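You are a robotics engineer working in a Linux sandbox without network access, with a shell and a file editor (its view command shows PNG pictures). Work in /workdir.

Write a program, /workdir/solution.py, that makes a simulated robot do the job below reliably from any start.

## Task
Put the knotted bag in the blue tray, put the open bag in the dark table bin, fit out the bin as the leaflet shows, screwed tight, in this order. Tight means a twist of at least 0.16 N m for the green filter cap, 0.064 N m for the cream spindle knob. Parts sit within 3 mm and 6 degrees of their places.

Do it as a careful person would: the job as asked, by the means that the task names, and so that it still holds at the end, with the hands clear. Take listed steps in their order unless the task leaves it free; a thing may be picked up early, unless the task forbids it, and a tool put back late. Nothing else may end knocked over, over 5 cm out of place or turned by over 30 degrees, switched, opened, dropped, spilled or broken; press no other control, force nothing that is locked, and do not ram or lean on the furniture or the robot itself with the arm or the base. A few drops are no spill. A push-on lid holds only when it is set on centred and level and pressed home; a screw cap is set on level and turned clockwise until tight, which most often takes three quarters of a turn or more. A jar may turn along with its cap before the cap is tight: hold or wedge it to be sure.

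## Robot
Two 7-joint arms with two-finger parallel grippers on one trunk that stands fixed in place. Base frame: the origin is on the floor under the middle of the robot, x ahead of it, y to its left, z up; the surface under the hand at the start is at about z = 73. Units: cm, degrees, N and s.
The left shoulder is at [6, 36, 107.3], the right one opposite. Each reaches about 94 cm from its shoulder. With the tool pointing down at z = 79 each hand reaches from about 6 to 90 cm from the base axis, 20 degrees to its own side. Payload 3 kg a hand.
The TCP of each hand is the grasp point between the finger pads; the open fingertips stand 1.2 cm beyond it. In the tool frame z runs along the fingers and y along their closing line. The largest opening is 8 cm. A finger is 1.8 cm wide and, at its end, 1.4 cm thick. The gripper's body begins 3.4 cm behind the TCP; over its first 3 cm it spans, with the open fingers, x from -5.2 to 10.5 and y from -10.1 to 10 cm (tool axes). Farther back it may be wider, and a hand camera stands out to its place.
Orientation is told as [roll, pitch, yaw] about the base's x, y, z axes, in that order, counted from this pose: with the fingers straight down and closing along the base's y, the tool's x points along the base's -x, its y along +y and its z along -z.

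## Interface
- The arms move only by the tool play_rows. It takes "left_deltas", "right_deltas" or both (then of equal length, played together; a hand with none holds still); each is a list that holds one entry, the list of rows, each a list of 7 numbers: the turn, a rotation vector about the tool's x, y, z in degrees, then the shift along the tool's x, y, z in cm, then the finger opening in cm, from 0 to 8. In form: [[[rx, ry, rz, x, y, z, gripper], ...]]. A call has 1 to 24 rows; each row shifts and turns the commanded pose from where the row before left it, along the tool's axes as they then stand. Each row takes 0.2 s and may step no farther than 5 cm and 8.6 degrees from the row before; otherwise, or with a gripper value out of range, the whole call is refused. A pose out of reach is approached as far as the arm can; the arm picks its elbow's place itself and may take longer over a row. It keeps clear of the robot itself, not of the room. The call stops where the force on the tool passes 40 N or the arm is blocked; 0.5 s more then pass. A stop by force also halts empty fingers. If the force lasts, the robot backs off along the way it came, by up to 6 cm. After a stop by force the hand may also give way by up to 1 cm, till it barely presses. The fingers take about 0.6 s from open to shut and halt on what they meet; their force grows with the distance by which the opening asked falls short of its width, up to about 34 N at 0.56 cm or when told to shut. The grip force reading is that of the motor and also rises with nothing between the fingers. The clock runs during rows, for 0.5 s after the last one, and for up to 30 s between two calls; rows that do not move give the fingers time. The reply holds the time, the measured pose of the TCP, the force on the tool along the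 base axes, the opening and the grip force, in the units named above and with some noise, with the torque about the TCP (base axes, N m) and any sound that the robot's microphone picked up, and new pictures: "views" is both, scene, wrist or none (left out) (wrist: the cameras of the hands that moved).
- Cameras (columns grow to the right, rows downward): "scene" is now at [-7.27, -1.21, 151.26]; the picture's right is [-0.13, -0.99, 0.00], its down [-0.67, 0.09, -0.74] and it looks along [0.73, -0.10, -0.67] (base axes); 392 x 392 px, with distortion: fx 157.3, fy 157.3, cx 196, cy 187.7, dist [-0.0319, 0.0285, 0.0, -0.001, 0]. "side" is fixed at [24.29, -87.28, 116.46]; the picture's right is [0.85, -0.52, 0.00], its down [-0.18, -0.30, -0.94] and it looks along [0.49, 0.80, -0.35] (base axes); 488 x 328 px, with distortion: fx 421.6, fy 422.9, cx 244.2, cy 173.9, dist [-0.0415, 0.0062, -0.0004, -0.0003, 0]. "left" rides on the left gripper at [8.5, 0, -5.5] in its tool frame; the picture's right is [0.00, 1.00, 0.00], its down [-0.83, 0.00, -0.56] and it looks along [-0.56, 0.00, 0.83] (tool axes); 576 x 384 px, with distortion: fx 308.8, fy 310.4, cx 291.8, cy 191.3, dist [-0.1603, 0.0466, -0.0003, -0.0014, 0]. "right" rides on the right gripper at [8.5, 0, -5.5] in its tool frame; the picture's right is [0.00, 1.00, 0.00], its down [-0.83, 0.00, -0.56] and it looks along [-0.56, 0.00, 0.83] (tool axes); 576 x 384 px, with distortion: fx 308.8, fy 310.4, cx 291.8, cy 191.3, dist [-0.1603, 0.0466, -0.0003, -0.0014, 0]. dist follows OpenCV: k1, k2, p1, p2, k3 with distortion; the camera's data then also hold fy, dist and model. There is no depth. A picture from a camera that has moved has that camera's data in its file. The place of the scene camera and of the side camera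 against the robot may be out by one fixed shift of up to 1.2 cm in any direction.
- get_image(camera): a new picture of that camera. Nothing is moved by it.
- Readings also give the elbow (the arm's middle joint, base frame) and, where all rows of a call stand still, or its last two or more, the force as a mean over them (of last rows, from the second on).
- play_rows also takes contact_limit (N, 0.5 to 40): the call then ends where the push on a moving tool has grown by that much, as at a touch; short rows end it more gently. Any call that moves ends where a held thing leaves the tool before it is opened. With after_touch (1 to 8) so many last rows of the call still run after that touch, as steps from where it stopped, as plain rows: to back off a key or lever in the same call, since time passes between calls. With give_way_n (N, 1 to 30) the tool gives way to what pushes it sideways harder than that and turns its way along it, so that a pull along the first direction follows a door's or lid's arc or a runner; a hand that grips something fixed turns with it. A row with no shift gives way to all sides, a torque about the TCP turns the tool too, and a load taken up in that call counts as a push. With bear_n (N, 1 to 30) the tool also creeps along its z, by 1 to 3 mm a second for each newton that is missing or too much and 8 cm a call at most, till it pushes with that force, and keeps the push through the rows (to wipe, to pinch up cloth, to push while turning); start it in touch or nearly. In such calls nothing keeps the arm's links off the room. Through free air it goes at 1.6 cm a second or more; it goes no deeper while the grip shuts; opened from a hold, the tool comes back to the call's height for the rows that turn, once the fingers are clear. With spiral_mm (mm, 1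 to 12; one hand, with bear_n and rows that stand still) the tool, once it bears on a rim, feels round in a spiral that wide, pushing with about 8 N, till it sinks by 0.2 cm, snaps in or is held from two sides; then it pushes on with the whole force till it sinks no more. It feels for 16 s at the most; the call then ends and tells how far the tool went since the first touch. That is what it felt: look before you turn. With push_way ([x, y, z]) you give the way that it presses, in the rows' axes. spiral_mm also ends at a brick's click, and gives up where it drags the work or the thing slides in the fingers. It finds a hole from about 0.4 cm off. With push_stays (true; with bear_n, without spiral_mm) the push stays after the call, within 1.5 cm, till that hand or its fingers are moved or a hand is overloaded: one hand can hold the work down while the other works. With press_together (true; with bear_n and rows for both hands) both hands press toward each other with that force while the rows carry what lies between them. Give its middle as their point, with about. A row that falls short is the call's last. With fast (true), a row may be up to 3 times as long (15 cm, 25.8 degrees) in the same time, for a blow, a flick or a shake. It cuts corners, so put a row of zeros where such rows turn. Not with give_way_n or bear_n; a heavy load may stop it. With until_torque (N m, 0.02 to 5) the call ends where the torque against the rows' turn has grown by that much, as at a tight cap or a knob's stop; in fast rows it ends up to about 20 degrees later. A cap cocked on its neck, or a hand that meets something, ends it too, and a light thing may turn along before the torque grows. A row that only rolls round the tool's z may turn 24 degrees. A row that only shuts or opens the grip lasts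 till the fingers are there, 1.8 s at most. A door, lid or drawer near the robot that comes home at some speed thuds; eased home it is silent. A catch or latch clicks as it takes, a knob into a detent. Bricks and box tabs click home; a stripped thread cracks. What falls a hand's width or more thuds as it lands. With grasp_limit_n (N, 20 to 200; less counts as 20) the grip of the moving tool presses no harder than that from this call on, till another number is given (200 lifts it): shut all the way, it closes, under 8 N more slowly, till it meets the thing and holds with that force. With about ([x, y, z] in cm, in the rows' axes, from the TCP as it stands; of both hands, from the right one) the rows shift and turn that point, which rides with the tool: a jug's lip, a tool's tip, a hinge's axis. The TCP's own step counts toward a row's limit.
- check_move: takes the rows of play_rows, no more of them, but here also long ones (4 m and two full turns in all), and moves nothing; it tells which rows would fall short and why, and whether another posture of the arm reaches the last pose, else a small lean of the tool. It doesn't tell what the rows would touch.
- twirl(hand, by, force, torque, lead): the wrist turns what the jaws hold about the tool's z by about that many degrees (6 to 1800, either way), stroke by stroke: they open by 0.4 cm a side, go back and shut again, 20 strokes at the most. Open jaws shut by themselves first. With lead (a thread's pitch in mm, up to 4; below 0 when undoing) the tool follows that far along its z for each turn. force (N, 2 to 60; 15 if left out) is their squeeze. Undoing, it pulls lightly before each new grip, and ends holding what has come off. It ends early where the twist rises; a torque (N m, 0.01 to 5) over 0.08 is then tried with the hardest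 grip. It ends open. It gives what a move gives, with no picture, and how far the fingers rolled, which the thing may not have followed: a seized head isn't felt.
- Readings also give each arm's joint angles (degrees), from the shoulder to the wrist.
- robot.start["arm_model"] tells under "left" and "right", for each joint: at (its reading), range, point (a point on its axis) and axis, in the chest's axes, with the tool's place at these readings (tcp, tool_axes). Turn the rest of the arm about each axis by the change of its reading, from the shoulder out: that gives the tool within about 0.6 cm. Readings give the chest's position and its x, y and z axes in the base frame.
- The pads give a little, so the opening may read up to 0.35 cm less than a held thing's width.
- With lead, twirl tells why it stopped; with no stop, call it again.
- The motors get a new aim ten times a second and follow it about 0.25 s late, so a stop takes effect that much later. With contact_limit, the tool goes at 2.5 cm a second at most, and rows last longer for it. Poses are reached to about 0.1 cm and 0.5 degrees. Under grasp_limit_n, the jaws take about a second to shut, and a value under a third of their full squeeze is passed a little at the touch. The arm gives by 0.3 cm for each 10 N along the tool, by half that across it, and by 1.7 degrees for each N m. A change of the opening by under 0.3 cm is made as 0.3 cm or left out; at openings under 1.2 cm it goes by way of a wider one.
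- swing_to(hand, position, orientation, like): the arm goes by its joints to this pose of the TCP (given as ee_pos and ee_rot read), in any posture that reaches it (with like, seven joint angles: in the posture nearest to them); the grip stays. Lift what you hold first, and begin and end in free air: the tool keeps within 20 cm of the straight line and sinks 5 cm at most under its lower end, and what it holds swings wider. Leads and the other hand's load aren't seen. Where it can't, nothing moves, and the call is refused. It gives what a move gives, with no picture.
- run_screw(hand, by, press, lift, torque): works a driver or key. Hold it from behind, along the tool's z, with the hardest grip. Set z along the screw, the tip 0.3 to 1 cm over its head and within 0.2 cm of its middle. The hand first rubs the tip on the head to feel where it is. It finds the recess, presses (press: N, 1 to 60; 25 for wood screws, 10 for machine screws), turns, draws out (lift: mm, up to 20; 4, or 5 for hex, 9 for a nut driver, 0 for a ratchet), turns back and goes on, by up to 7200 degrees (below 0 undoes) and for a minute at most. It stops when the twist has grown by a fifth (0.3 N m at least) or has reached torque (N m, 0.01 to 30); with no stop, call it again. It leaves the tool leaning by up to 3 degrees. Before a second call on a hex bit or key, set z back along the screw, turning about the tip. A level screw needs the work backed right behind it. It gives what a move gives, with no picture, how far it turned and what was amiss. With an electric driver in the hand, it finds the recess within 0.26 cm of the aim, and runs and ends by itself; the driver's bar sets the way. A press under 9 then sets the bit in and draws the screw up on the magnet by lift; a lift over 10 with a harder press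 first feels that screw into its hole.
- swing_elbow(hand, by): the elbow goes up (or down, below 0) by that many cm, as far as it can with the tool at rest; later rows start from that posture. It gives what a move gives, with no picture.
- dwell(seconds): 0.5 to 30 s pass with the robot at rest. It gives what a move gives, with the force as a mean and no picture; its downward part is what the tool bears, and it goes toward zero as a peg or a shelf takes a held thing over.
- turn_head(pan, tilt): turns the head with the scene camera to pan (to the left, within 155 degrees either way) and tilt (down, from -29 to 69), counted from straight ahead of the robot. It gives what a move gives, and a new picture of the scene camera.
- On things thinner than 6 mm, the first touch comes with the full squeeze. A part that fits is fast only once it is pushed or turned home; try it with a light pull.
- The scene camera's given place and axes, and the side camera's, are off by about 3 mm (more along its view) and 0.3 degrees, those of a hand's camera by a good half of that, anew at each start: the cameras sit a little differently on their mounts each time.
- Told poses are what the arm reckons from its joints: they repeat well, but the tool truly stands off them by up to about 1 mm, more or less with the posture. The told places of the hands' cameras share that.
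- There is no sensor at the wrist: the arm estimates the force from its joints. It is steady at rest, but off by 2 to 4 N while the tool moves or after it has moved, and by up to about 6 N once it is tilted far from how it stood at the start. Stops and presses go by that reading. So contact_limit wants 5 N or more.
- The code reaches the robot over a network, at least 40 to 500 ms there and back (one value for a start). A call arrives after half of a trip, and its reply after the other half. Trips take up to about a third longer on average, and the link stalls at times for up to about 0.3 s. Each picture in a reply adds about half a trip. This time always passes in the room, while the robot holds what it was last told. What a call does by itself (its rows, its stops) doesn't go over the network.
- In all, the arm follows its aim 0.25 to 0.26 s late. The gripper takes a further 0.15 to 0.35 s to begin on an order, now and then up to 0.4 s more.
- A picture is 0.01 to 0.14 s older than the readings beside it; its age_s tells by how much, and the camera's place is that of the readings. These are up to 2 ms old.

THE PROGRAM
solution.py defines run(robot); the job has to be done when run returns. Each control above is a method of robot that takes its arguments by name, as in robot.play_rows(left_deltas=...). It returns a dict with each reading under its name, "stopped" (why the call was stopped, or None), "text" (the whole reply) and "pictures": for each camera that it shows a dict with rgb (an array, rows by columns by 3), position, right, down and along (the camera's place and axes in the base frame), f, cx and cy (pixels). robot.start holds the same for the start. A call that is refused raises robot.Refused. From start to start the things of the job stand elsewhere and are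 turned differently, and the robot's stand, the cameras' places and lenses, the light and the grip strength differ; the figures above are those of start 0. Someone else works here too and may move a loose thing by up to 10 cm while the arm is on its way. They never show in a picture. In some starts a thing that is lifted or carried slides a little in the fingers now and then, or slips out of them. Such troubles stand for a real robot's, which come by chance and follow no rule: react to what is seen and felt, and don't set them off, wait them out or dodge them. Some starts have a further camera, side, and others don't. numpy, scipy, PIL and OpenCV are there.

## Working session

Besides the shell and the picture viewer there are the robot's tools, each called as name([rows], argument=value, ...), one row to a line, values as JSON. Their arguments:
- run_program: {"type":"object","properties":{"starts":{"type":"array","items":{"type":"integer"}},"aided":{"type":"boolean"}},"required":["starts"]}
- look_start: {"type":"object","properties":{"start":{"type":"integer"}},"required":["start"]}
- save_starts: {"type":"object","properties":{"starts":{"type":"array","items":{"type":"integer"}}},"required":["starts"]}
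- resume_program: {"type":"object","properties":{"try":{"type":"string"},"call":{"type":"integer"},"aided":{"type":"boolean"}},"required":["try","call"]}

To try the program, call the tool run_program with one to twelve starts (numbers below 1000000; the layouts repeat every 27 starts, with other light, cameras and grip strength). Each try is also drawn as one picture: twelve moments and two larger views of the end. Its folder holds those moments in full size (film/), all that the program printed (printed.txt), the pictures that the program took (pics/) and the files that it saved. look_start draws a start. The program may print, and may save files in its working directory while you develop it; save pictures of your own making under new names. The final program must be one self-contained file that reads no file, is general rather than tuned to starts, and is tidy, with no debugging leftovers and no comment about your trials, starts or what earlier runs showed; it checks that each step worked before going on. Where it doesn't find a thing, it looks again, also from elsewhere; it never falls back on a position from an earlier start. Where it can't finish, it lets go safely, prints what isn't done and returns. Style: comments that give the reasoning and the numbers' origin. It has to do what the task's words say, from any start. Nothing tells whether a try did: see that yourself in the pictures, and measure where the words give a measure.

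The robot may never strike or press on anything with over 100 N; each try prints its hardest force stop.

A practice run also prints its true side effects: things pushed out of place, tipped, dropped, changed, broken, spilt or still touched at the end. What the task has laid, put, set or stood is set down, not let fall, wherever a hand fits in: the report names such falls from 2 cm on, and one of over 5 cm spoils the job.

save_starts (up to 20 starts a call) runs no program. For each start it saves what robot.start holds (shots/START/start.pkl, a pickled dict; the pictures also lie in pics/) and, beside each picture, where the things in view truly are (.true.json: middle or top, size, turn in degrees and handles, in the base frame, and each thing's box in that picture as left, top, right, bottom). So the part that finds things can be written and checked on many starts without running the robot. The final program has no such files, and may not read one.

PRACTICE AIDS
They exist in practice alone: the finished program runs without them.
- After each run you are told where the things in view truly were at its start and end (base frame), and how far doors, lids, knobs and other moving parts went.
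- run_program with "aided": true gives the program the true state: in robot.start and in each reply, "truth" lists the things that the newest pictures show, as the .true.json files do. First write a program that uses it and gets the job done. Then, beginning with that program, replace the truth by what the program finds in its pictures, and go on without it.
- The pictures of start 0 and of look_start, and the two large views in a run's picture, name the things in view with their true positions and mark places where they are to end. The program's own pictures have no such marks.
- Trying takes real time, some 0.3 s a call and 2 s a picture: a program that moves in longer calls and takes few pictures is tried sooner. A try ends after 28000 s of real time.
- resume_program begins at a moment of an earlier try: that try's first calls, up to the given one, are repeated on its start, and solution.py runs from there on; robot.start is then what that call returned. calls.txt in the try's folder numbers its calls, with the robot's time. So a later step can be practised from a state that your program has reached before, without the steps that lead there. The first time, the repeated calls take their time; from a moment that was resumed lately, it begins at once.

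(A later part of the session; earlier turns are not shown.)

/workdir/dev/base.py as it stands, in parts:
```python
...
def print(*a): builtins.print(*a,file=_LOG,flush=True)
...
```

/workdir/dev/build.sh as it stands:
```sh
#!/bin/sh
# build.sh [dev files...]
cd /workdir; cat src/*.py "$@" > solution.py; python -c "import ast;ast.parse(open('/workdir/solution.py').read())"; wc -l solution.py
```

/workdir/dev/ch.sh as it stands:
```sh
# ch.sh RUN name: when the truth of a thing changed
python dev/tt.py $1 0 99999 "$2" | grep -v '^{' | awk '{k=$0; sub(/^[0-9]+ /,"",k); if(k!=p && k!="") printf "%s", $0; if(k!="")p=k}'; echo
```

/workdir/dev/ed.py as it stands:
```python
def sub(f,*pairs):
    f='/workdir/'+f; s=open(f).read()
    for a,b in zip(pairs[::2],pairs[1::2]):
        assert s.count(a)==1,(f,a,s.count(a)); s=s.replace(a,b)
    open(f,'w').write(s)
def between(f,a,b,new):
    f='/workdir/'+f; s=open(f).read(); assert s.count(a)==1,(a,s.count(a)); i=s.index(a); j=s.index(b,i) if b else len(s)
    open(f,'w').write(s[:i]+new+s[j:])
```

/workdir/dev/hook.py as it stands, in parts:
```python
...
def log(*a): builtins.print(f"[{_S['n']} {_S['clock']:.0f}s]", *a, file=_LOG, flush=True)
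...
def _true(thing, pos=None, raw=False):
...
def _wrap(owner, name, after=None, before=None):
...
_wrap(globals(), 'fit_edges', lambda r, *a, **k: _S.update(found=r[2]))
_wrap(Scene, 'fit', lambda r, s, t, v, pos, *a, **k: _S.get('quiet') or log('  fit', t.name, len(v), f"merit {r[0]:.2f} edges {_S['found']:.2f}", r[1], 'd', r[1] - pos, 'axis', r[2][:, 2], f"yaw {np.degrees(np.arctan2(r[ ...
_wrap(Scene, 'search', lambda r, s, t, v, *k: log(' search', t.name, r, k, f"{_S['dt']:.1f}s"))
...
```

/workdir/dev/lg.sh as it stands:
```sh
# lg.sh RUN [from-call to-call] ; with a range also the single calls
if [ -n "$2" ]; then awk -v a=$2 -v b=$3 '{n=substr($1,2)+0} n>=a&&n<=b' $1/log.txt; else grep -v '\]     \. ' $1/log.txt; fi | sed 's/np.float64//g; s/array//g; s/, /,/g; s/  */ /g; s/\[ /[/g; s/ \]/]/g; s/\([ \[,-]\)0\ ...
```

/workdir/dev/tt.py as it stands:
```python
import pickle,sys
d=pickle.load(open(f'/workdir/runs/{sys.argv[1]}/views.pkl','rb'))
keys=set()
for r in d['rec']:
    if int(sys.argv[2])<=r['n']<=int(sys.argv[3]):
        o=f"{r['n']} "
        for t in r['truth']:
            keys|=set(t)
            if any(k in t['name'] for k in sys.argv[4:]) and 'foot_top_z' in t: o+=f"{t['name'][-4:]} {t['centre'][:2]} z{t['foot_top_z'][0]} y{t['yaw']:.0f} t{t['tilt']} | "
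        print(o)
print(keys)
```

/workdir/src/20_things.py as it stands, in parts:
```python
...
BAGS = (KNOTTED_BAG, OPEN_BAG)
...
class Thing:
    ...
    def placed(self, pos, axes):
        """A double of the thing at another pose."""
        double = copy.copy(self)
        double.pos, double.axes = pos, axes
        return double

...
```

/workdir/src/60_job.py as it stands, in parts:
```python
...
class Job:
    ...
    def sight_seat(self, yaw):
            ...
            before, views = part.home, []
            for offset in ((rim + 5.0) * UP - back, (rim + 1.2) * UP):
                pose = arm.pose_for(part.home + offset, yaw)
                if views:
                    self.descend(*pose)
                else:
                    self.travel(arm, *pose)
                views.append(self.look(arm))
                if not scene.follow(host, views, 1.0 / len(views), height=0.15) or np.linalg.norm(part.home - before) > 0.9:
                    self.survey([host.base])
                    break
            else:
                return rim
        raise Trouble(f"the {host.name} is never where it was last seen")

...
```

run_program(starts=[1,2,4,7,9,11,14,15,16,17,18,19], aided=true)

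```text
start 1: the program ran to its end; ended at 200 s after 81 calls; force stops 0; side effects: full bag was dropped, not set down; knotted bag was let fall 17 cm into its place; picture: runs/021_start1/film.png
truly, at the start (base frame, cm): knotted bag middle [73.1, 8.5, 83.8], turned -90.0 degrees; carry tray top [65.6, 37.2, 74.3], turned -90.0 degrees; open bag middle [65.6, 23.0, 78.6]; green rim ring middle [82.0, 41.8, 75.0], turned -17.0 degrees; cream bin lid middle [85.1, 21.3, 75.7], turned -90.0 degrees; charcoal filter middle [61.2, -13.5, 75.0], turned -41.0 degrees; small bag roll middle [58.0, -3.7, 77.0], turned -98.0 degrees; small bag roll middle [73.6, -25.2, 77.0], turned -95.0 degrees; round wooden brush middle [79.8, -34.0, 77.7], turned -101.0 degrees; small scent bottle middle [74.6, -31.0, 78.8], turned -90.0 degrees; green filter cap middle [62.6, -23.0, 75.2], turned -90.0 degrees; cream spindle knob middle [73.4, -13.9, 74.8], turned -55.0 degrees; cream spindle knob middle [68.6, -23.0, 74.8], turned -90.0 degrees; blue tray middle [65.6, 37.2, 75.6], turned -90.0 degrees; dark table bin middle [73.1, 3.0, 81.2], turned -90.0 degrees; beige work board middle [74.1, 3.5, 73.4], turned -90.0 degrees
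truly, at the end (base frame, cm): knotted bag middle [61.0, 62.7, 77.4], turned 176.0 degrees; carry tray top [65.6, 37.1, 74.3], turned -90.0 degrees; open bag middle [65.6, 23.0, 78.6]; green rim ring middle [82.0, 41.8, 75.0], turned -17.0 degrees; cream bin lid middle [85.1, 21.3, 75.7], turned -90.0 degrees; charcoal filter middle [61.2, -13.5, 75.0], turned -41.0 degrees; small bag roll middle [58.0, -3.7, 77.0], turned -98.0 degrees; small bag roll middle [73.6, -25.2, 77.0], turned -95.0 degrees; round wooden brush middle [79.8, -34.0, 77.7], turned -101.0 degrees; small scent bottle middle [74.6, -31.0, 78.8], turned -90.0 degrees; green filter cap middle [62.6, -23.0, 75.2], turned -90.0 degrees; cream spindle knob middle [73.4, -13.9, 74.8], turned -55.0 degrees; cream spindle knob middle [68.6, -23.0, 74.8], turned -90.0 degrees; blue tray middle [65.6, 37.1, 75.6], turned -90.0 degrees
Trouble with the knotted bag: the knotted bag left the fingers.
Trouble with the knotted bag: no grip on the knotted bag is free and in reach.
Trouble with the knotted bag: no grip on the knotted bag is free and in reach.
Trouble with the knotted bag: no grip on the knotted bag is free and in reach.
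Trouble with the knotted bag: no grip on the knotted bag is free and in reach.
Not done: knotted bag, open bag

start 2: the program ran to its end; ended at 56 s after 20 calls; force stops 0; side effects: full bag is still touched; picture: runs/021_start2/film.png
truly, at the start (base frame, cm): knotted bag middle [73.1, 8.5, 83.8], turned -90.0 degrees; carry tray top [65.6, 37.2, 74.3], turned -90.0 degrees; open bag middle [65.6, 23.0, 78.6]; green rim ring middle [83.6, 36.7, 75.0], turned -90.0 degrees; cream bin lid middle [85.1, 21.3, 75.7], turned -90.0 degrees; charcoal filter middle [57.9, -15.1, 75.0], turned -17.0 degrees; small bag roll middle [86.9, -10.4, 77.0], turned 79.0 degrees; small bag roll middle [75.6, -23.0, 77.0], turned -90.0 degrees; round wooden brush middle [66.7, -34.7, 77.7], turned -90.0 degrees; small scent bottle middle [74.6, -31.0, 78.8], turned -90.0 degrees; green filter cap middle [82.8, -35.0, 75.2], turned -97.0 degrees; cream spindle knob middle [58.4, -3.7, 74.8], turned 150.0 degrees; cream spindle knob middle [68.6, -23.0, 74.8], turned -90.0 degrees; blue tray middle [65.6, 37.2, 75.6], turned -90.0 degrees; dark table bin middle [73.1, 3.0, 81.2], turned -90.0 degrees
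truly, at the end (base frame, cm): knotted bag middle [65.7, 37.0, 90.7], turned -91.0 degrees; carry tray top [65.6, 37.2, 74.3], turned -90.0 degrees; open bag middle [65.6, 23.0, 78.6]; green rim ring middle [83.6, 36.7, 75.0], turned -90.0 degrees; cream bin lid middle [85.1, 21.3, 75.7], turned -90.0 degrees; charcoal filter middle [57.9, -15.1, 75.0], turned -17.0 degrees; small bag roll middle [86.9, -10.4, 77.0], turned 79.0 degrees; small bag roll middle [75.6, -23.0, 77.0], turned -90.0 degrees; round wooden brush middle [66.7, -34.7, 77.7], turned -90.0 degrees; small scent bottle middle [74.6, -31.0, 78.8], turned -90.0 degrees; green filter cap middle [82.8, -35.0, 75.2], turned -97.0 degrees; cream spindle knob middle [58.4, -3.7, 74.8], turned 150.0 degrees; cream spindle knob middle [68.6, -23.0, 74.8], turned -90.0 degrees; blue tray middle [65.6, 37.2, 75.6], turned -90.0 degrees; dark table bin middle [73.1, 3.0, 81.2], turned -90.0 degrees; beige work board middle [74.1, 3.5, 73.4], turned -90.0 degrees
CRASH

start 4: the program ran to its end; ended at 54 s after 21 calls; force stops 0; side effects: full bag is still touched; picture: runs/021_start4/film.png
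truly, at the start (base frame, cm): knotted bag middle [73.1, 3.5, 83.8], turned -90.0 degrees; carry tray top [65.6, 32.2, 74.3], turned -90.0 degrees; open bag middle [65.6, 18.0, 78.6]; green rim ring middle [86.6, 41.3, 74.8], turned -41.0 degrees; cream bin lid middle [85.1, 16.3, 75.7], turned -90.0 degrees; charcoal filter middle [66.0, -19.7, 75.0], turned 164.0 degrees; small bag roll middle [56.7, -18.5, 77.0], turned 144.0 degrees; small bag roll middle [75.6, -28.0, 77.0], turned -90.0 degrees; round wooden brush middle [68.1, -40.3, 77.7], turned -101.0 degrees; small scent bottle middle [74.6, -36.0, 78.8], turned -90.0 degrees; green filter cap middle [62.6, -28.0, 75.2], turned -90.0 degrees; cream spindle knob middle [71.5, -19.1, 74.8], turned -176.0 degrees; cream spindle knob middle [68.6, -28.0, 74.8], turned -90.0 degrees; blue tray middle [65.6, 32.2, 75.6], turned -90.0 degrees; dark table bin middle [73.1, -2.0, 81.2], turned -90.0 degrees; beige work board middle [74.1, -1.5, 73.4], turned -90.0 degrees
truly, at the end (base frame, cm): knotted bag middle [65.7, 32.2, 90.7], turned -90.0 degrees; carry tray top [65.6, 32.2, 74.3], turned -90.0 degrees; open bag middle [65.6, 18.0, 78.6]; dark table bin top [73.1, 3.5, 75.5], turned -90.0 degrees; green rim ring middle [86.6, 41.3, 74.8], turned -41.0 degrees; cream bin lid middle [85.1, 16.3, 75.7], turned -90.0 degrees; charcoal filter middle [66.0, -19.7, 75.0], turned 164.0 degrees; small bag roll middle [56.7, -18.5, 77.0], turned 144.0 degrees; small bag roll middle [75.6, -28.0, 77.0], turned -90.0 degrees; round wooden brush middle [68.1, -40.3, 77.7], turned -101.0 degrees; small scent bottle middle [74.6, -36.0, 78.8], turned -90.0 degrees; green filter cap middle [62.6, -28.0, 75.2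], turned -90.0 degrees; cream spindle knob middle [71.5, -19.1, 74.8], turned -176.0 degrees; cream spindle knob middle [68.6, -28.0, 74.8], turned -90.0 degrees; blue tray middle [65.6, 32.2, 75.6], turned -90.0 degrees; dark table bin middle [73.1, -2.0, 81.2], turned -90.0 degrees
CRASH

start 7: the program ran to its end; ended at 53 s after 20 calls; force stops 0; side effects: full bag is still touched; picture: runs/021_start7/film.png
truly, at the start (base frame, cm): knotted bag middle [73.1, 8.5, 83.8], turned -90.0 degrees; carry tray top [65.6, 37.2, 74.3], turned -90.0 degrees; open bag middle [65.6, 23.0, 78.6]; green rim ring middle [84.0, 42.2, 75.0], turned -73.0 degrees; cream bin lid middle [85.1, 21.3, 75.7], turned -90.0 degrees; charcoal filter middle [60.0, -12.2, 75.0], turned -143.0 degrees; small bag roll middle [84.9, -10.6, 77.0], turned 179.0 degrees; small bag roll middle [75.6, -23.0, 77.0], turned -90.0 degrees; round wooden brush middle [67.1, -35.7, 77.7], turned 111.0 degrees; small scent bottle middle [74.1, -28.3, 78.8], turned 80.0 degrees; green filter cap middle [62.6, -23.0, 75.2], turned -90.0 degrees; cream spindle knob middle [68.6, -15.0, 74.8], turned -90.0 degrees; cream spindle knob middle [68.6, -23.0, 74.8], turned -90.0 degrees; blue tray middle [65.6, 37.2, 75.6], turned -90.0 degrees; dark table bin middle [73.1, 3.0, 81.2], turned -90.0 degrees; beige work board middle [74.1, 3.5, 73.4], turned -90.0 degrees
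truly, at the end (base frame, cm): knotted bag middle [65.6, 37.1, 90.8], turned -90.0 degrees; carry tray top [65.6, 37.2, 74.3], turned -90.0 degrees; open bag middle [65.6, 23.0, 78.6]; green rim ring middle [84.0, 42.2, 75.0], turned -73.0 degrees; cream bin lid middle [85.1, 21.3, 75.7], turned -90.0 degrees; charcoal filter middle [60.0, -12.2, 75.0], turned -144.0 degrees; small bag roll middle [84.9, -10.6, 77.0], turned 179.0 degrees; small bag roll middle [75.6, -23.0, 77.0], turned -90.0 degrees; round wooden brush middle [67.1, -35.7, 77.7], turned 111.0 degrees; small scent bottle middle [74.1, -28.3, 78.8], turned 80.0 degrees; green filter cap middle [62.6, -23.0, 75.2], turned -90.0 degrees; cream spindle knob middle [68.6, -15.0, 74.8], turned -90.0 degrees; cream spindle knob middle [68.6, -23.0, 74.8], turned -90.0 degrees; blue tray middle [65.6, 37.2, 75.6], turned -90.0 degrees; dark table bin middle [73.1, 3.0, 81.2], turned -90.0 degrees; beige work board middle [74.1, 3.5, 73.4], turned -90.0 degrees
CRASH

start 9: the program ran to its end; ended at 56 s after 20 calls; force stops 0; side effects: full bag is still touched; picture: runs/021_start9/film.png
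truly, at the start (base frame, cm): knotted bag middle [78.1, -1.5, 83.8], turned -90.0 degrees; carry tray top [70.6, 27.2, 74.3], turned -90.0 degrees; open bag middle [70.6, 13.0, 78.6]; green rim ring middle [87.3, 35.7, 74.8], turned 100.0 degrees; cream bin lid middle [90.1, 11.3, 75.7], turned -90.0 degrees; charcoal filter middle [66.8, -19.0, 75.0], turned -13.0 degrees; small bag roll middle [80.6, -25.0, 77.0], turned -90.0 degrees; small bag roll middle [80.6, -33.0, 77.0], turned -90.0 degrees; round wooden brush middle [69.0, -45.2, 77.7], turned -53.0 degrees; small scent bottle middle [79.4, -37.9, 78.8], turned -92.0 degrees; green filter cap middle [67.6, -33.0, 75.2], turned -90.0 degrees; cream spindle knob middle [68.5, -24.3, 74.8], turned -60.0 degrees; cream spindle knob middle [73.6, -33.0, 74.8], turned -90.0 degrees; blue tray middle [70.6, 27.2, 75.6], turned -90.0 degrees
truly, at the end (base frame, cm): knotted bag middle [70.6, 27.1, 90.6], turned -90.0 degrees; carry tray top [70.6, 27.2, 74.3], turned -90.0 degrees; open bag middle [70.6, 13.0, 78.6]; green rim ring middle [87.3, 35.7, 74.8], turned 100.0 degrees; cream bin lid middle [90.1, 11.3, 75.7], turned -90.0 degrees; charcoal filter middle [66.8, -19.0, 75.0], turned -13.0 degrees; small bag roll middle [80.6, -25.0, 77.0], turned -90.0 degrees; small bag roll middle [80.6, -33.0, 77.0], turned -90.0 degrees; round wooden brush middle [69.0, -45.2, 77.7], turned -53.0 degrees; small scent bottle middle [79.4, -37.9, 78.8], turned -92.0 degrees; green filter cap middle [67.6, -33.0, 75.2], turned -90.0 degrees; cream spindle knob middle [68.5, -24.3, 74.8], turned -60.0 degrees; cream spindle knob middle [73.6, -33.0, 74.8], turned -90.0 degrees; blue tray middle [70.6, 27.2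, 75.6], turned -90.0 degrees; dark table bin middle [78.1, -7.0, 81.2], turned -90.0 degrees; beige work board middle [79.1, -6.5, 73.4], turned -90.0 degrees
CRASH

start 11: the program ran to its end; ended at 317 s after 115 calls; force stops 0; side effects: none; picture: runs/021_start11/film.png
truly, at the start (base frame, cm): knotted bag middle [78.1, -1.5, 83.8], turned -90.0 degrees; carry tray top [70.6, 27.2, 74.3], turned -90.0 degrees; open bag middle [70.6, 13.0, 78.6]; dark table bin top [78.1, -1.5, 75.5], turned -90.0 degrees; green rim ring middle [88.6, 26.7, 75.0], turned -90.0 degrees; cream bin lid middle [90.1, 11.3, 75.7], turned -90.0 degrees; charcoal filter middle [66.9, -18.4, 75.0], turned 59.0 degrees; small bag roll middle [67.5, -24.8, 77.0], turned -76.0 degrees; small bag roll middle [80.6, -33.0, 77.0], turned -90.0 degrees; round wooden brush middle [86.6, -44.9, 77.7], turned 92.0 degrees; small scent bottle middle [79.6, -41.0, 78.8], turned -90.0 degrees; green filter cap middle [67.6, -33.0, 75.2], turned -90.0 degrees; cream spindle knob middle [64.0, -9.3, 74.8], turned 27.0 degrees; cream spindle knob middle [70.9, -46.5, 74.8], turned -122.0 degrees; blue tray middle [70.6, 27.2, 75.6], turned -90.0 degrees
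truly, at the end (base frame, cm): knotted bag middle [78.1, -1.5, 83.8], turned -90.0 degrees; carry tray top [70.6, 27.2, 74.3], turned -90.0 degrees; open bag middle [70.6, 13.0, 78.6]; green rim ring middle [88.6, 26.7, 75.0], turned -90.0 degrees; cream bin lid middle [90.1, 11.3, 75.7], turned -90.0 degrees; charcoal filter middle [66.9, -18.4, 75.0], turned 59.0 degrees; small bag roll middle [67.5, -24.8, 77.0], turned -76.0 degrees; small bag roll middle [81.4, -31.4, 75.5], turned 20.0 degrees; round wooden brush middle [86.6, -44.9, 77.7], turned 92.0 degrees; small scent bottle middle [79.6, -41.0, 78.8], turned -90.0 degrees; green filter cap middle [67.6, -33.0, 75.2], turned -90.0 degrees; cream spindle knob middle [64.0, -9.3, 74.8], turned 27.0 degrees; cream spindle knob middle [70.9, -46.5, 74.8], turned -122.0 degrees; blue tray middle [70.6, 27.2, 75.6], turned -90.0 degrees
Trouble with the bag roll: the bag roll left the fingers.
Trouble with the bag roll: the right hand met something on its way down.
Trouble with the bag roll: the right hand met something on its way down.
Trouble with the bag roll: the right hand met something on its way down.
Trouble with the bag roll: the right hand met something on its way down.
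Not done: bag roll, bag roll

start 14: the program ran to its end; ended at 54 s after 19 calls; force stops 0; side effects: bin roll1 is still touched; picture: runs/021_start14/film.png
truly, at the start (base frame, cm): knotted bag middle [73.1, 3.5, 83.8], turned -90.0 degrees; carry tray top [65.6, 32.2, 74.3], turned -90.0 degrees; open bag middle [65.6, 18.0, 78.6]; green rim ring middle [86.0, 35.4, 75.0], turned 21.0 degrees; cream bin lid middle [85.1, 16.3, 75.7], turned -90.0 degrees; charcoal filter middle [60.9, -19.0, 75.0], turned -116.0 degrees; small bag roll middle [75.6, -20.0, 77.0], turned -90.0 degrees; small bag roll middle [73.2, -30.9, 77.0], turned 173.0 degrees; round wooden brush middle [64.6, -36.0, 77.7], turned -90.0 degrees; small scent bottle middle [71.2, -36.4, 78.8], turned 111.0 degrees; green filter cap middle [62.6, -28.0, 75.2], turned -90.0 degrees; cream spindle knob middle [69.1, -18.2, 74.8], turned 141.0 degrees; cream spindle knob middle [82.8, -41.0, 74.8], turned 47.0 degrees; blue tray middle [65.6, 32.2, 75.6], turned -90.0 degrees; dark table bin middle [73.1, -2.0, 81.2], turned -90.0 degrees; beige work board middle [74.1, -1.5, 73.4], turned -90.0 degrees
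truly, at the end (base frame, cm): knotted bag middle [73.1, 3.5, 83.8], turned -90.0 degrees; carry tray top [65.6, 32.2, 74.3], turned -90.0 degrees; open bag middle [65.6, 18.0, 78.6]; dark table bin top [73.1, 3.5, 75.5], turned -90.0 degrees; green rim ring middle [86.0, 35.4, 75.0], turned 21.0 degrees; cream bin lid middle [85.1, 16.3, 75.7], turned -90.0 degrees; charcoal filter middle [60.9, -19.0, 75.0], turned -116.0 degrees; small bag roll middle [75.6, -20.0, 77.0], turned -90.0 degrees; small bag roll middle [76.7, -8.5, 91.4], turned 43.0 degrees; round wooden brush middle [64.6, -36.0, 77.7], turned -90.0 degrees; small scent bottle middle [71.2, -36.4, 78.8], turned 111.0 degrees; green filter cap middle [62.6, -28.0, 75.2], turned -90.0 degrees; cream spindle knob middle [69.1, -18.2, 74.8], turned 141.0 degrees; cream spindle knob middle [82.8, -41.0, 74.8], turned 47.0 degrees; dark table bin middle [73.1, -2.0, 81.2], turned -90.0 degrees; beige work board middle [74.1, -1.5, 73.4], turned -90.0 degrees
CRASH

start 15: the program ran to its end; ended at 125 s after 43 calls; force stops 0; side effects: bin brush is still touched; picture: runs/021_start15/film.png
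truly, at the start (base frame, cm): knotted bag middle [73.1, 3.5, 83.8], turned -90.0 degrees; carry tray top [65.6, 32.2, 74.3], turned -90.0 degrees; open bag middle [65.6, 18.0, 78.6]; green rim ring middle [85.3, 34.1, 75.0], turned -62.0 degrees; cream bin lid middle [85.1, 16.3, 75.7], turned -90.0 degrees; charcoal filter middle [58.2, -7.0, 75.0], turned -171.0 degrees; small bag roll middle [62.4, -19.5, 77.0], turned -19.0 degrees; small bag roll middle [75.6, -28.0, 77.0], turned -90.0 degrees; round wooden brush middle [72.8, -21.9, 77.7], turned 180.0 degrees; small scent bottle middle [74.6, -36.0, 78.8], turned -90.0 degrees; green filter cap middle [62.6, -28.0, 75.2], turned -90.0 degrees; cream spindle knob middle [87.3, -13.9, 74.8], turned -164.0 degrees; cream spindle knob middle [68.6, -28.0, 74.8], turned -90.0 degrees; blue tray middle [65.6, 32.2, 75.6], turned -90.0 degrees; dark table bin middle [73.1, -2.0, 81.2], turned -90.0 degrees; beige work board middle [74.1, -1.5, 73.4], turned -90.0 degrees
truly, at the end (base frame, cm): knotted bag middle [73.1, 3.5, 83.8], turned -90.0 degrees; carry tray top [65.6, 32.2, 74.3], turned -90.0 degrees; open bag middle [65.6, 18.0, 78.6]; green rim ring middle [85.3, 34.1, 75.0], turned -62.0 degrees; cream bin lid middle [85.1, 16.3, 75.7], turned -90.0 degrees; charcoal filter middle [58.2, -7.0, 75.0], turned -171.0 degrees; small bag roll middle [62.4, -19.5, 77.0], turned -19.0 degrees; small bag roll middle [75.6, -28.0, 77.0], turned -90.0 degrees; round wooden brush middle [70.8, -13.8, 85.5], turned 179.0 degrees; small scent bottle middle [74.6, -36.0, 78.8], turned -90.0 degrees; green filter cap middle [62.6, -28.0, 75.2], turned -90.0 degrees; cream spindle knob middle [87.3, -13.9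, 74.8], turned -164.0 degrees; cream spindle knob middle [68.6, -28.0, 74.8], turned -90.0 degrees; dark table bin middle [73.1, -2.0, 81.2], turned -90.0 degrees; beige work board middle [74.1, -1.5, 73.4], turned -90.0 degrees; leaflet middle [106.1, -7.7, 86.3], turned -85.0 degrees
Trouble with the brush: the brush left the fingers.
CRASH

start 16: the program ran to its end; ended at 121 s after 43 calls; force stops 0; side effects: bin brush is still touched; picture: runs/021_start16/film.png
truly, at the start (base frame, cm): knotted bag middle [73.1, 3.5, 83.8], turned -90.0 degrees; carry tray top [65.6, 32.2, 74.3], turned -90.0 degrees; open bag middle [65.6, 18.0, 78.6]; green rim ring middle [84.2, 38.1, 75.0], turned -99.0 degrees; cream bin lid middle [85.1, 16.3, 75.7], turned -90.0 degrees; charcoal filter middle [57.2, -9.6, 75.0], turned 128.0 degrees; small bag roll middle [57.5, -17.3, 77.0], turned 74.0 degrees; small bag roll middle [75.6, -28.0, 77.0], turned -90.0 degrees; round wooden brush middle [64.6, -36.0, 77.7], turned -90.0 degrees; small scent bottle middle [74.0, -33.6, 78.8], turned -32.0 degrees; green filter cap middle [80.3, -39.8, 75.2], turned -6.0 degrees; cream spindle knob middle [86.4, -14.7, 74.8], turned -121.0 degrees; cream spindle knob middle [68.6, -28.0, 74.8], turned -90.0 degrees; blue tray middle [65.6, 32.2, 75.6], turned -90.0 degrees; dark table bin middle [73.1, -2.0, 81.2], turned -90.0 degrees; beige work board middle [74.1, -1.5, 73.4], turned -90.0 degrees
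truly, at the end (base frame, cm): knotted bag middle [73.1, 3.5, 83.8], turned -90.0 degrees; carry tray top [65.6, 32.2, 74.3], turned -90.0 degrees; open bag middle [65.6, 18.0, 78.6]; green rim ring middle [84.2, 38.1, 75.0], turned -99.0 degrees; cream bin lid middle [85.1, 16.3, 75.7], turned -90.0 degrees; charcoal filter middle [57.2, -9.6, 75.0], turned 128.0 degrees; small bag roll middle [57.5, -17.3, 77.0], turned 74.0 degrees; small bag roll middle [75.6, -28.0, 77.0], turned -90.0 degrees; round wooden brush middle [70.4, -10.1, 85.9], turned -90.0 degrees; small scent bottle middle [74.0, -33.6, 78.8], turned -32.0 degrees; green filter cap middle [80.3, -39.8, 75.2], turned -6.0 degrees; cream spindle knob middle [86.4, -14.7, 74.8], turned -121.0 degrees; cream spindle knob middle [68.6, -28.0, 74.8], turned -90.0 degrees; dark table bin middle [73.1, -2.0, 81.2], turned -90.0 degrees; beige work board middle [74.1, -1.5, 73.4], turned -90.0 degrees; blue tray middle [65.6, 32.2, 75.6], turned -90.0 degrees
Trouble with the brush: the brush left the fingers.
CRASH

start 17: the program ran to its end; ended at 59 s after 20 calls; force stops 0; side effects: full bag is still touched; picture: runs/021_start17/film.png
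truly, at the start (base frame, cm): knotted bag middle [73.1, -6.5, 83.8], turned -90.0 degrees; carry tray top [65.6, 22.2, 74.3], turned -90.0 degrees; open bag middle [65.6, 8.0, 78.6]; green rim ring middle [82.4, 31.4, 74.7], turned 83.0 degrees; cream bin lid middle [85.1, 6.3, 75.7], turned -90.0 degrees; charcoal filter middle [60.6, -24.3, 75.0], turned 109.0 degrees; small bag roll middle [75.6, -30.0, 77.0], turned -90.0 degrees; small bag roll middle [75.6, -38.0, 77.0], turned -90.0 degrees; round wooden brush middle [61.9, -49.9, 77.7], turned 1.0 degrees; small scent bottle middle [74.6, -46.0, 78.8], turned -90.0 degrees; green filter cap middle [68.6, -31.3, 75.2], turned 85.0 degrees; cream spindle knob middle [58.3, -30.7, 74.8], turned 98.0 degrees; cream spindle knob middle [71.2, -51.6, 74.8], turned -13.0 degrees; blue tray middle [65.6, 22.2, 75.6], turned -90.0 degrees
truly, at the end (base frame, cm): knotted bag middle [60.6, 25.1, 90.6], turned -90.0 degrees; carry tray top [65.6, 22.2, 74.3], turned -90.0 degrees; open bag middle [65.6, 8.0, 78.6]; green rim ring middle [82.4, 31.4, 74.7], turned 83.0 degrees; cream bin lid middle [85.1, 6.3, 75.7], turned -90.0 degrees; charcoal filter middle [60.6, -24.3, 75.0], turned 109.0 degrees; small bag roll middle [75.6, -30.0, 77.0], turned -90.0 degrees; small bag roll middle [75.6, -38.0, 77.0], turned -90.0 degrees; round wooden brush middle [61.9, -49.9, 77.7], turned 1.0 degrees; small scent bottle middle [74.6, -46.0, 78.8], turned -90.0 degrees; green filter cap middle [68.6, -31.3, 75.2], turned 85.0 degrees; cream spindle knob middle [58.3, -30.7, 74.8], turned 98.0 degrees; cream spindle knob middle [71.2, -51.6, 74.8], turned -13.0 degrees; blue tray middle [65.6, 22.2, 75.6], turned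 -90.0 degrees; dark table bin middle [73.1, -12.0, 81.2], turned -90.0 degrees
CRASH

start 18: the program ran to its end; ended at 240 s after 96 calls; force stops 0; side effects: none; picture: runs/021_start18/film.png
truly, at the start (base frame, cm): knotted bag middle [73.1, 3.5, 83.8], turned -90.0 degrees; carry tray top [65.6, 32.2, 74.3], turned -90.0 degrees; open bag middle [65.6, 18.0, 78.6]; green rim ring middle [84.3, 36.9, 75.0], turned -66.0 degrees; cream bin lid middle [85.1, 16.3, 75.7], turned -90.0 degrees; charcoal filter middle [57.8, -9.2, 75.0], turned -90.0 degrees; small bag roll middle [57.9, -20.6, 77.0], turned -142.0 degrees; small bag roll middle [74.4, -28.3, 77.0], turned 11.0 degrees; round wooden brush middle [68.7, -40.0, 77.7], turned 99.0 degrees; small scent bottle middle [74.6, -36.0, 78.8], turned -90.0 degrees; green filter cap middle [62.6, -28.0, 75.2], turned -90.0 degrees; cream spindle knob middle [68.6, -20.0, 74.8], turned -90.0 degrees; cream spindle knob middle [63.1, -22.6, 74.8], turned -91.0 degrees; blue tray middle [65.6, 32.2, 75.6], turned -90.0 degrees; dark table bin middle [73.1, -2.0, 81.2], turned -90.0 degrees; beige work board middle [74.1, -1.5, 73.4], turned -90.0 degrees
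truly, at the end (base frame, cm): knotted bag middle [73.1, 3.5, 83.8], turned -90.0 degrees; carry tray top [65.6, 32.2, 74.3], turned -90.0 degrees; open bag middle [65.6, 18.0, 78.6]; dark table bin top [73.1, 3.5, 75.5], turned -90.0 degrees; green rim ring middle [84.3, 36.9, 75.0], turned -66.0 degrees; cream bin lid middle [85.1, 16.3, 75.7], turned -90.0 degrees; charcoal filter middle [57.8, -9.2, 75.0], turned -90.0 degrees; small bag roll middle [57.9, -20.6, 77.0], turned -142.0 degrees; small bag roll middle [74.4, -28.3, 77.0], turned 11.0 degrees; round wooden brush middle [68.7, -40.0, 77.7], turned 99.0 degrees; small scent bottle middle [80.7, -21.8, 75.5], turned -47.0 degrees; green filter cap middle [62.6, -28.0, 75.2], turned -90.0 degrees; cream spindle knob middle [68.6, -20.0, 74.8], turned -90.0 degrees; cream spindle knob middle [63.1, -22.6, 74.8], turned -91.0 degrees; blue tray middle [65.6, 32.2, 75.6], turned -90.0 degrees
Trouble with the scent bottle: the scent bottle left the fingers.
Trouble with the scent bottle: the right hand met something on its way down.
Trouble with the scent bottle: no grip on the scent bottle is free and in reach.
Trouble with the scent bottle: the right hand met something on its way down.
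Trouble with the scent bottle: no grip on the scent bottle is free and in reach.
Not done: scent bottle, bag roll

start 19: the program ran to its end; ended at 57 s after 20 calls; force stops 0; side effects: full bag is still touched; picture: runs/021_start19/film.png
truly, at the start (base frame, cm): knotted bag middle [73.1, 3.5, 83.8], turned -90.0 degrees; carry tray top [65.6, 32.2, 74.3], turned -90.0 degrees; open bag middle [65.6, 18.0, 78.6]; green rim ring middle [83.6, 31.7, 75.0], turned -90.0 degrees; cream bin lid middle [85.1, 16.3, 75.7], turned -90.0 degrees; charcoal filter middle [56.4, -9.6, 75.0], turned -94.0 degrees; small bag roll middle [68.5, -19.1, 77.0], turned -18.0 degrees; small bag roll middle [74.7, -31.2, 77.0], turned 177.0 degrees; round wooden brush middle [62.7, -40.9, 77.7], turned -15.0 degrees; small scent bottle middle [74.6, -36.0, 78.8], turned -90.0 degrees; green filter cap middle [62.6, -28.0, 75.2], turned -90.0 degrees; cream spindle knob middle [61.5, -21.7, 74.8], turned 165.0 degrees; blue tray middle [65.6, 32.2, 75.6], turned -90.0 degrees; dark table bin middle [73.1, -2.0, 81.2], turned -90.0 degrees; beige work board middle [74.1, -1.5, 73.4], turned -90.0 degrees
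truly, at the end (base frame, cm): knotted bag middle [65.4, 32.1, 90.7], turned -90.0 degrees; carry tray top [65.6, 32.2, 74.3], turned -90.0 degrees; open bag middle [65.6, 18.0, 78.6]; dark table bin top [73.1, 3.5, 75.5], turned -90.0 degrees; green rim ring middle [83.6, 31.7, 75.0], turned -90.0 degrees; cream bin lid middle [85.1, 16.3, 75.7], turned -90.0 degrees; charcoal filter middle [56.4, -9.6, 75.0], turned -94.0 degrees; small bag roll middle [68.5, -19.1, 77.0], turned -18.0 degrees; small bag roll middle [74.7, -31.2, 77.0], turned 177.0 degrees; round wooden brush middle [62.7, -40.9, 77.7], turned -15.0 degrees; small scent bottle middle [74.6, -36.0, 78.8], turned -90.0 degrees; green filter cap middle [62.6, -28.0, 75.2], turned -90.0 degrees; cream spindle knob middle [61.5, -21.7, 74.8], turned 165.0 degrees; cream spindle knob middle [83.3, -40.4, 74.8], turned -92.0 degrees; blue tray middle [65.6, 32.2, 75.6], turned -90.0 degrees; dark table bin middle [73.1, -2.0, 81.2], turned -90.0 degrees
CRASH
```

```bash
cd /workdir && cat > dev/lint.py <<'E'
import ast,builtins,collections,symtable,sys
src=open('/workdir/solution.py').read(); T=ast.parse(src); D=collections.defaultdict(list)
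for n in ast.walk(T):
    if isinstance(n,ast.FunctionDef): D[n.name].append(n)
for n in ast.walk(T):
    if isinstance(n,ast.Call):
        name=getattr(n.func,'attr',getattr(n.func,'id',None))
        if name in D and not name.startswith('_') and not (isinstance(n.func,ast.Attribute) and ast.unparse(n.func.value) in('np','cv2')):
            ok=False
            for d in D[name]:
                a=[x.arg for x in d.args.args if x.arg!='self']; kw=[k.arg for k in n.keywords if k.arg]
                star=any(isinstance(x,ast.Starred) for x in n.args); need=a[len(n.args):len(a)-len(d.args.defaults)]
                ok|=bool((d.args.kwarg or all(k in a[len(n.args):]+[x.arg for x in d.args.kwonlyargs] for k in kw)) and (d.args.vararg or len(n.args)<=len(a)) and (star or all(x in kw for x in need)))
            if not ok: print('BAD CALL',n.lineno,ast.unparse(n)[:100])
top=symtable.symtable(src,'s','exec'); G={s.get_name() for s in top.get_symbols() if s.is_assigned() or s.is_imported()}|set(dir(builtins))
def walk(t):
    for s in t.get_symbols():
        if s.is_global() and s.is_referenced() and s.get_name() not in G: print('UNDEFINED',t.get_name(),s.get_name())
        if t.get_type()=='function' and s.is_local() and not s.is_referenced() and not s.get_name().startswith(('_','.')) and not t.get_name().startswith(('_','lambda')) and s.get_name() not in sum((list(c.get_frees()) for c in t.get_children() if c.get_type()=='function'),[]): print('unused',t.get_name(),s.get_name())
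    for c in t.get_children(): walk(c)
walk(top)
attrs={n.attr for n in ast.walk(T) if isinstance(n,ast.Attribute) and isinstance(n.ctx,ast.Store)}|set(D)
for n in ast.walk(T):
    if isinstance(n,ast.Attribute) and ast.unparse(n.value).split('.')[-1] in('self','arm','scene','part','thing','kind','view') and n.attr not in attrs: print('NO ATTR',n.lineno,ast.unparse(n))
E
sed -i 's/; wc -l/; python dev\/lint.py; wc -l/' dev/build.sh; python dev/lint.py; sed -i 's/1.0 \/ len(views), height=0.15)/1.0 \/ len(views))/' src/60_job.py
W=190 sh dev/lg.sh runs/021_start11 | sed -n '/EVENT/,$p' | grep -v " 4 merit" | head -20; W=190 sh dev/lg.sh runs/021_start18 | sed -n '/EVENT/,$p' | grep -v " 4 merit" | head -24
```

```text
BAD CALL 1365 scene.follow(host, views, 1.0 / len(views), height=0.15)
unused links wrist
unused links bulge
unused hand_points opening
unused stretches place
unused edges half_x
unused edges half_y
unused edges top
unused edges middle
unused sample self
unused besides left_out
unused others_if pos
unused others_if spin
unused colour_score others
unused fit middle
unused make_out foot
unused find_in_bin tuft
unused risk touched
unused travel height
unused look self
unused stroke lever
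[18 49s] EVENT drop bag roll [74.48 -21.4 92.8]
[20 52s] TROUBLE the bag roll left the fingers
[20 52s] recover bag roll
[20 52s] leave 
[22 55s] survey
[30 66s] hunt bag roll
[30 66s] make_out bag roll 4 ((0.45),([76.85,-29.87, 75.56]),([-.14, .99,-.01])) ((0.44),([76.85,-29.88, 75.56]),([-.14, .99,-.01])) 9.6s ERR [.35 -3.17 2.36] yaw -172.0 tilt 90
[35 90s] make_out bag roll 2 [76.42 -26.8 75.52] ((0.76),([76.91,-29.76, 75.51]),([-.14, .99, .01])) ((0.75),([76.91,-29.76, 75.51]),([-.14, .99, .01])) 2.6s ERR [.41 -3.06 2.31] yaw -172.0 
[35 90s] STEP bag roll
[35 90s] grip bag roll ('right',4.27,5.7,([-82., 20., .]),None,None) .7s
[37 96s] fit bag roll 1 merit .78 edges .84 [76.94 -29.8 75.43] d [.03 -.04 -.08] axis [-.14 .99 -.] yaw -15.7 ERR [.44 -3.1 2.23] yaw -172.0 tilt 90
[37 96s] fit bag roll 1 merit .76 edges .82 [76.94 -29.78 75.42] d [.03 -.04 .24] axis [-.14 .99 .01] yaw 21.9 ERR [.44 -3.08 2.22] yaw -172.0 tilt 90
[37 96s] fit bag roll 1 merit .79 edges .85 [76.94 -29.81 75.44] d [.03 -.07 -.39] axis [-.14 .99 -.01] yaw -104.5 ERR [.44 -3.11 2.24] yaw -172.0 tilt 90
[37 96s] fit bag roll 1 merit .77 edges .83 [76.94 -29.8 75.42] d [.04 -.04 -.04] axis [-.14 .99 -.] yaw -169.1 ERR [.44 -3.1 2.22] yaw -172.0 tilt 90
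[37 96s] fit bag roll 1 merit .78 edges .84 [76.94 -29.8 75.42] d [.03 -.04 -.13] axis [-.14 .99 -.] yaw 5.4 ERR [.44 -3.1 2.22] yaw -172.0 tilt 90
[39 101s] fit bag roll 1 merit .65 edges .74 [76.93 -29.8 75.47] d [-.01 .01 .04] axis [-.14 .99 -.01] yaw -122.2 ERR [.43 -3.1 2.27] yaw -172.0 tilt 90
[39 101s] fit bag roll 1 merit .78 edges .83 [76.92 -29.74 75.5] d [-.02 .06 .38] axis [-.14 .99 .02] yaw 65.2 ERR [.42 -3.04 2.3] yaw -172.0 tilt 90
[39 101s] fit bag roll 1 merit .61 edges .75 [76.94 -29.81 75.47] d [-. -.02 -.29] axis [-.14 .99 -.01] yaw -142.9 ERR [.44 -3.11 2.27] yaw -172.0 tilt 90
[39 101s] fit bag roll 1 merit .54 edges .75 [76.92 -29.77 75.48] d [-.02 .04 .09] axis [-.14 .99 .01] yaw -175.4 ERR [.42 -3.07 2.28] yaw -172.0 tilt 90
[39 101s] fit bag roll 1 merit .65 edges .75 [76.94 -29.8 75.47] d [. .01 -.01] axis [-.14 .99 -.01] yaw 3.9 ERR [.44 -3.1 2.27] yaw -172.0 tilt 90
[19 48s] EVENT drop scent bottle [75.29 -26.87 92.31]
[21 51s] TROUBLE the scent bottle left the fingers
[21 51s] recover scent bottle
[21 51s] leave 
[23 54s] survey
[31 66s] hunt scent bottle
[31 66s] make_out scent bottle 4 ((0.63),([76.88,-25.24, 75.63]),([.74, .68,-.02])) ((0.35),([76.99,-25.19, 74.26]),([.73,.67,.1])) 3.5s ERR [-3.82 -3.44 2.43] yaw -47.0 tilt 90
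[36 82s] make_out scent bottle 2 [80.5 -21.93 75.52] ((0.69),([77.05,-25.12, 75.3]),([.73, .68,-.])) ((0.68),([77.05,-25.12, 75.31]),([.73, .68,-.])) 1.6s ERR [-3.65 -3.32 2.1] yaw -47.0 til
[36 82s] STEP scent bottle
[36 82s] grip scent bottle ('right',5.91,4.3,([223., 38., .]),None,None) .1s
[39 92s] fit scent bottle 1 merit .78 edges .89 [77.08 -25.05 75.59] d [.03 .07 .29] axis [.73 .68 -.04] yaw -131.7 ERR [-3.62 -3.25 2.39] yaw -47.0 tilt 90
[39 92s] fit scent bottle 1 merit .77 edges .88 [77.08 -25.04 75.49] d [.04 .07 .54] axis [.73 .68 -.02] yaw 148.2 ERR [-3.62 -3.24 2.29] yaw -47.0 tilt 90
[39 92s] fit scent bottle 1 merit .78 edges .87 [77.08 -25.05 75.67] d [.03 .05 .02] axis [.73 .68 -.05] yaw -79.3 ERR [-3.62 -3.25 2.47] yaw -47.0 tilt 90
[39 92s] fit scent bottle 1 merit .75 edges .86 [77.08 -25.05 75.68] d [.01 .07 -.] axis [.73 .68 -.05] yaw 170.3 ERR [-3.62 -3.25 2.48] yaw -47.0 tilt 90
[39 92s] fit scent bottle 1 merit .69 edges .77 [77.07 -25.05 75.4] d [. .07 .47] axis [.73 .68 .01] yaw -41.5 ERR [-3.63 -3.25 2.2] yaw -47.0 tilt 90
[41 97s] fit scent bottle 1 merit .73 edges .81 [77.07 -25.05 75.49] d [-.01 . -.1] axis [.73 .68 -.01] yaw -121.4 ERR [-3.63 -3.25 2.29] yaw -47.0 tilt 90
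[41 97s] fit scent bottle 1 merit .75 edges .83 [77.07 -25.07 75.34] d [-. -.02 .1] axis [.73 .68 .] yaw 132.4 ERR [-3.63 -3.27 2.14] yaw -47.0 tilt 90
[41 97s] fit scent bottle 1 merit .62 edges .68 [77.07 -25.11 75.83] d [-.01 -.1 -.11] axis [.73 .68 -.06] yaw -84.0 ERR [-3.63 -3.31 2.63] yaw -47.0 tilt 90
[41 97s] fit scent bottle 1 merit .61 edges .68 [77.07 -25.1 75.84] d [-.05 -.06 -.13] axis [.73 .68 -.06] yaw 175.0 ERR [-3.63 -3.3 2.64] yaw -47.0 tilt 90
[41 97s] fit scent bottle 1 merit .78 edges .85 [77.07 -25.07 75.33] d [-. -.02 .11] axis [.73 .68 .] yaw -45.5 ERR [-3.63 -3.27 2.13] yaw -47.0 tilt 90
[41 97s] fit scent bottle 2 merit .77 edges .83 [77.07 -25.05 75.56] d [. .02 .23] axis [.73 .68 -.02] yaw -62.0 ERR [-3.63 -3.25 2.36] yaw -47.0 tilt 90
[41 97s] fit scent bottle 2 merit .79 edges .85 [77.07 -25.05 75.47] d [-. . .49] axis [.73 .68 -.01] yaw -150.0 ERR [-3.63 -3.25 2.27] yaw -47.0 tilt 90
[41 97s] fit scent bottle 2 merit .76 edges .81 [77.08 -25.04 75.7] d [.01 .01 .03] axis [.73 .68 -.04] yaw -63.3 ERR [-3.62 -3.24 2.5] yaw -47.0 tilt 90
[41 97s] fit scent bottle 2 merit .76 edges .83 [77.08 -25.04 75.65] d [-.01 .03 -.05] axis [.73 .68 -.03] yaw -130.9 ERR [-3.62 -3.24 2.45] yaw -47.0 tilt 90
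```

```bash
cd /workdir && sed -i "/print('unused'/d" dev/lint.py; python - <<'E'
exec(open('/workdir/dev/ed.py').read())
s=open('/workdir/dev/hook.py').read()
i=s.index("_wrap(Scene, 'fit'"); j=s.index("\n",i)
s=s[:i]+'''def _logfit(r, s, t, v, pos, *a, **k):
    if _S.get('quiet'): return
    q = _true(t, r[1], True); m = t.placed(r[1], r[2]).middle
    e = '' if not q else f"ERR {(r[1] - q[0]) if t.kind.slab or t.kind in BAGS or not q[1].get('tilt') else m - q[1]['centre']} tilt {q[1].get('tilt')}"
    log('  fit', t.name, len(v), f"merit {r[0]:.2f} edges {r[3]:.2f}", r[1], 'd', r[1] - pos, *(['axis', r[2][:, 2]] if r[2][2, 2] < .9999 else []), e)
_wrap(Scene, 'fit', _logfit)
_wrap(Scene, 'best_fit', lambda *a: (_S.update(quiet=0), _logfit(*a)), lambda *a: _S.update(quiet=1))'''+s[j:]
open('/workdir/dev/hook.py','w').write(s)
E
sh dev/lg.sh runs/021_start11 36 42 | grep -v " fit " | cut -c1-150;  sh dev/lg.sh runs/021_start11 | grep "grip \|TROUBLE" | cut -c1-150; sh dev/lg.sh runs/021_start18 38 44 | grep -v " fit " | cut -c1-150; sh dev/lg.sh runs/021_start18 | grep "grip \|TROUBLE" | cut -c1-150; sh dev/ch.sh 021_start11 "small bag roll"; sh dev/ch.sh 021_start18 "scent bottle"
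```

```text
[36 95s] . r 5 [76.85 -29.33 87.] [. 20. -81.9] F [-.8 -.5 .9] T [.02,.02,-.09] w 7.99
[37 96s] . r 1 [76.85 -29.3 86.99] [. 20. -81.9] F [-.4 -.4 1.] T [.0,.06,-.08] w 7.99 views=wrist
[38 100s] . r 15 [76.84 -29.27 79.53] [-1. 19.2 -82.7] F [-.2 .2 -.3] T [.03,.03,-.06] w 5.71 contact=8.0
[39 101s] . r 1 [76.82 -29.27 79.44] [-1.1 19.2 -82.7] F [.1 .1 -.2] T [.06,.05,-.03] w 5.71 views=wrist
[40 104s] . r 8 [76.89 -29.28 75.77] [6.3 20.2 -80.1] F [-2.4 1.4 6.4] T [-.11,.24,-.01] w 5.71 contact=8.0
[41 105s] . r 1 [76.9 -29.28 75.75] [6. 20.2 -80.2] F [-2.3 1.5 10.7] T [-.13,.43,-.04] w 5.71
[42 107s] . r 1 [76.75 -29.35 75.63] [5.6 20. -80.2] F [-7.6 -1.2 11.8] T [-.13,.57,.07] w 3.26 grasp_l=200
[42 107s] set_aside
[10 14s] grip bag roll ('right',.44,6.300000000000001,([95.,30., .]),30,-90.0) .5s
[20 52s] TROUBLE the bag roll left the fingers
[35 90s] grip bag roll ('right',4.27,5.7,([-82., 20., .]),None,None) .7s
[48 122s] grip bag roll ('right',.92,5.7,([110., 46., .]),None,None) 2.9s
[53 135s] TROUBLE the right hand met something on its way down
[68 178s] grip bag roll ('right',.97,5.7,([110., 46., .]),None,None) 2.5s
[73 194s] TROUBLE the right hand met something on its way down
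[88 235s] grip bag roll ('right',.99,5.7,([110., 46., .]),None,None) 2.1s
[93 251s] TROUBLE the right hand met something on its way down
[108 293s] grip bag roll ('right',1.01,5.7,([110., 46., .]),None,None) 2.5s
[113 310s] TROUBLE the right hand met something on its way down
[38 91s] . r 3 [83.76 -18.95 86.97] [-.1 37.5 -137.3] F [-1. .5 -.3] T [-.01,-.19,.12] w 8.02
[39 92s] . r 1 [83.76 -18.94 86.96] [-.1 37.6 -137.5] F [-1.2 .7 -.7] T [.01,-.23,.11] w 8.02 views=wrist
[40 96s] . r 16 [83.8 -18.93 79.13] [.3 36.4 -136.7] F [-.9 1.2 1.1] T [-.06,-.02,.01] w 4.29 contact=8.0
[41 97s] . r 1 [83.8 -18.94 79.13] [.3 36.4 -136.7] F [-.8 1.1 1.] T [-.05,-.02,.02] w 4.29 views=wrist
[42 100s] . r 8 [83.75 -18.87 76.46] [-.5 36.9 -137.7] F [-.3 1.7 .] T [-.04,.04,.12] w 4.29 contact=8.0 TOUCH
[42 100s] TROUBLE the right hand met something on its way down
[42 100s] recover scent bottle
[42 100s] leave 
[43 101s] . r 1 [83.74 -18.87 76.51] [-.5 37.3 -137.7] F [.5 1.3 1.5] T [-.08,.16,.11] w 5.28 grasp_l=200
[44 103s] . r 7 [83.72 -18.86 86.47] [-.6 37.4 -137.7] F [-1.3 1.3 -2.4] T [-.2,-.18,-.07] w 5.28
[44 103s] survey
[10 16s] grip scent bottle ('right',.04,4.9,([65., ., .]),0,65.0) 1.2s
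[21 51s] TROUBLE the scent bottle left the fingers
[36 82s] grip scent bottle ('right',5.91,4.3,([223., 38., .]),None,None) .1s
[42 100s] TROUBLE the right hand met something on its way down
[58 142s] grip scent bottle None .2s
[58 142s] TROUBLE no grip on the scent bottle is free and in reach
[73 176s] grip scent bottle ('right',5.95,4.3,([223., 38., .]),None,None) .2s
[79 194s] TROUBLE the right hand met something on its way down
[95 235s] grip scent bottle None .2s
[95 235s] TROUBLE no grip on the scent bottle is free and in reach
2 roll [67.5, -24.8] z73.9 y-76 t0 | roll [80.6, -33.0] z73.9 y-90 t0 | 25 roll [67.5, -24.8] z73.9 y-76 t0 | roll [76.5, -26.7] z73.2 y-172 t90 | 43 roll [67.5, -24.8] z73.9 y-76 t0 | roll [76.4, -26.7] z73.2 y-172 t90 | 50 roll [67.5, -24.8] z73.9 y-76 t0 | roll [81.2, -30.6] z73.2 y20 t90 | 58 roll [67.5, -24.8] z73.9 y-76 t0 | roll [81.2, -30.9] z73.2 y20 t90 | 78 roll [67.5, -24.8] z73.9 y-76 t0 | roll [81.3, -31.2] z73.2 y20 t90 | 98 roll [67.5, -24.8] z73.9 y-76 t0 | roll [81.3, -31.4] z73.2 y20 t90 | 
2 ttle [74.6, -36.0] z73.9 y-90 t0 | 26 ttle [80.7, -21.8] z73.2 y-47 t90 | 
```

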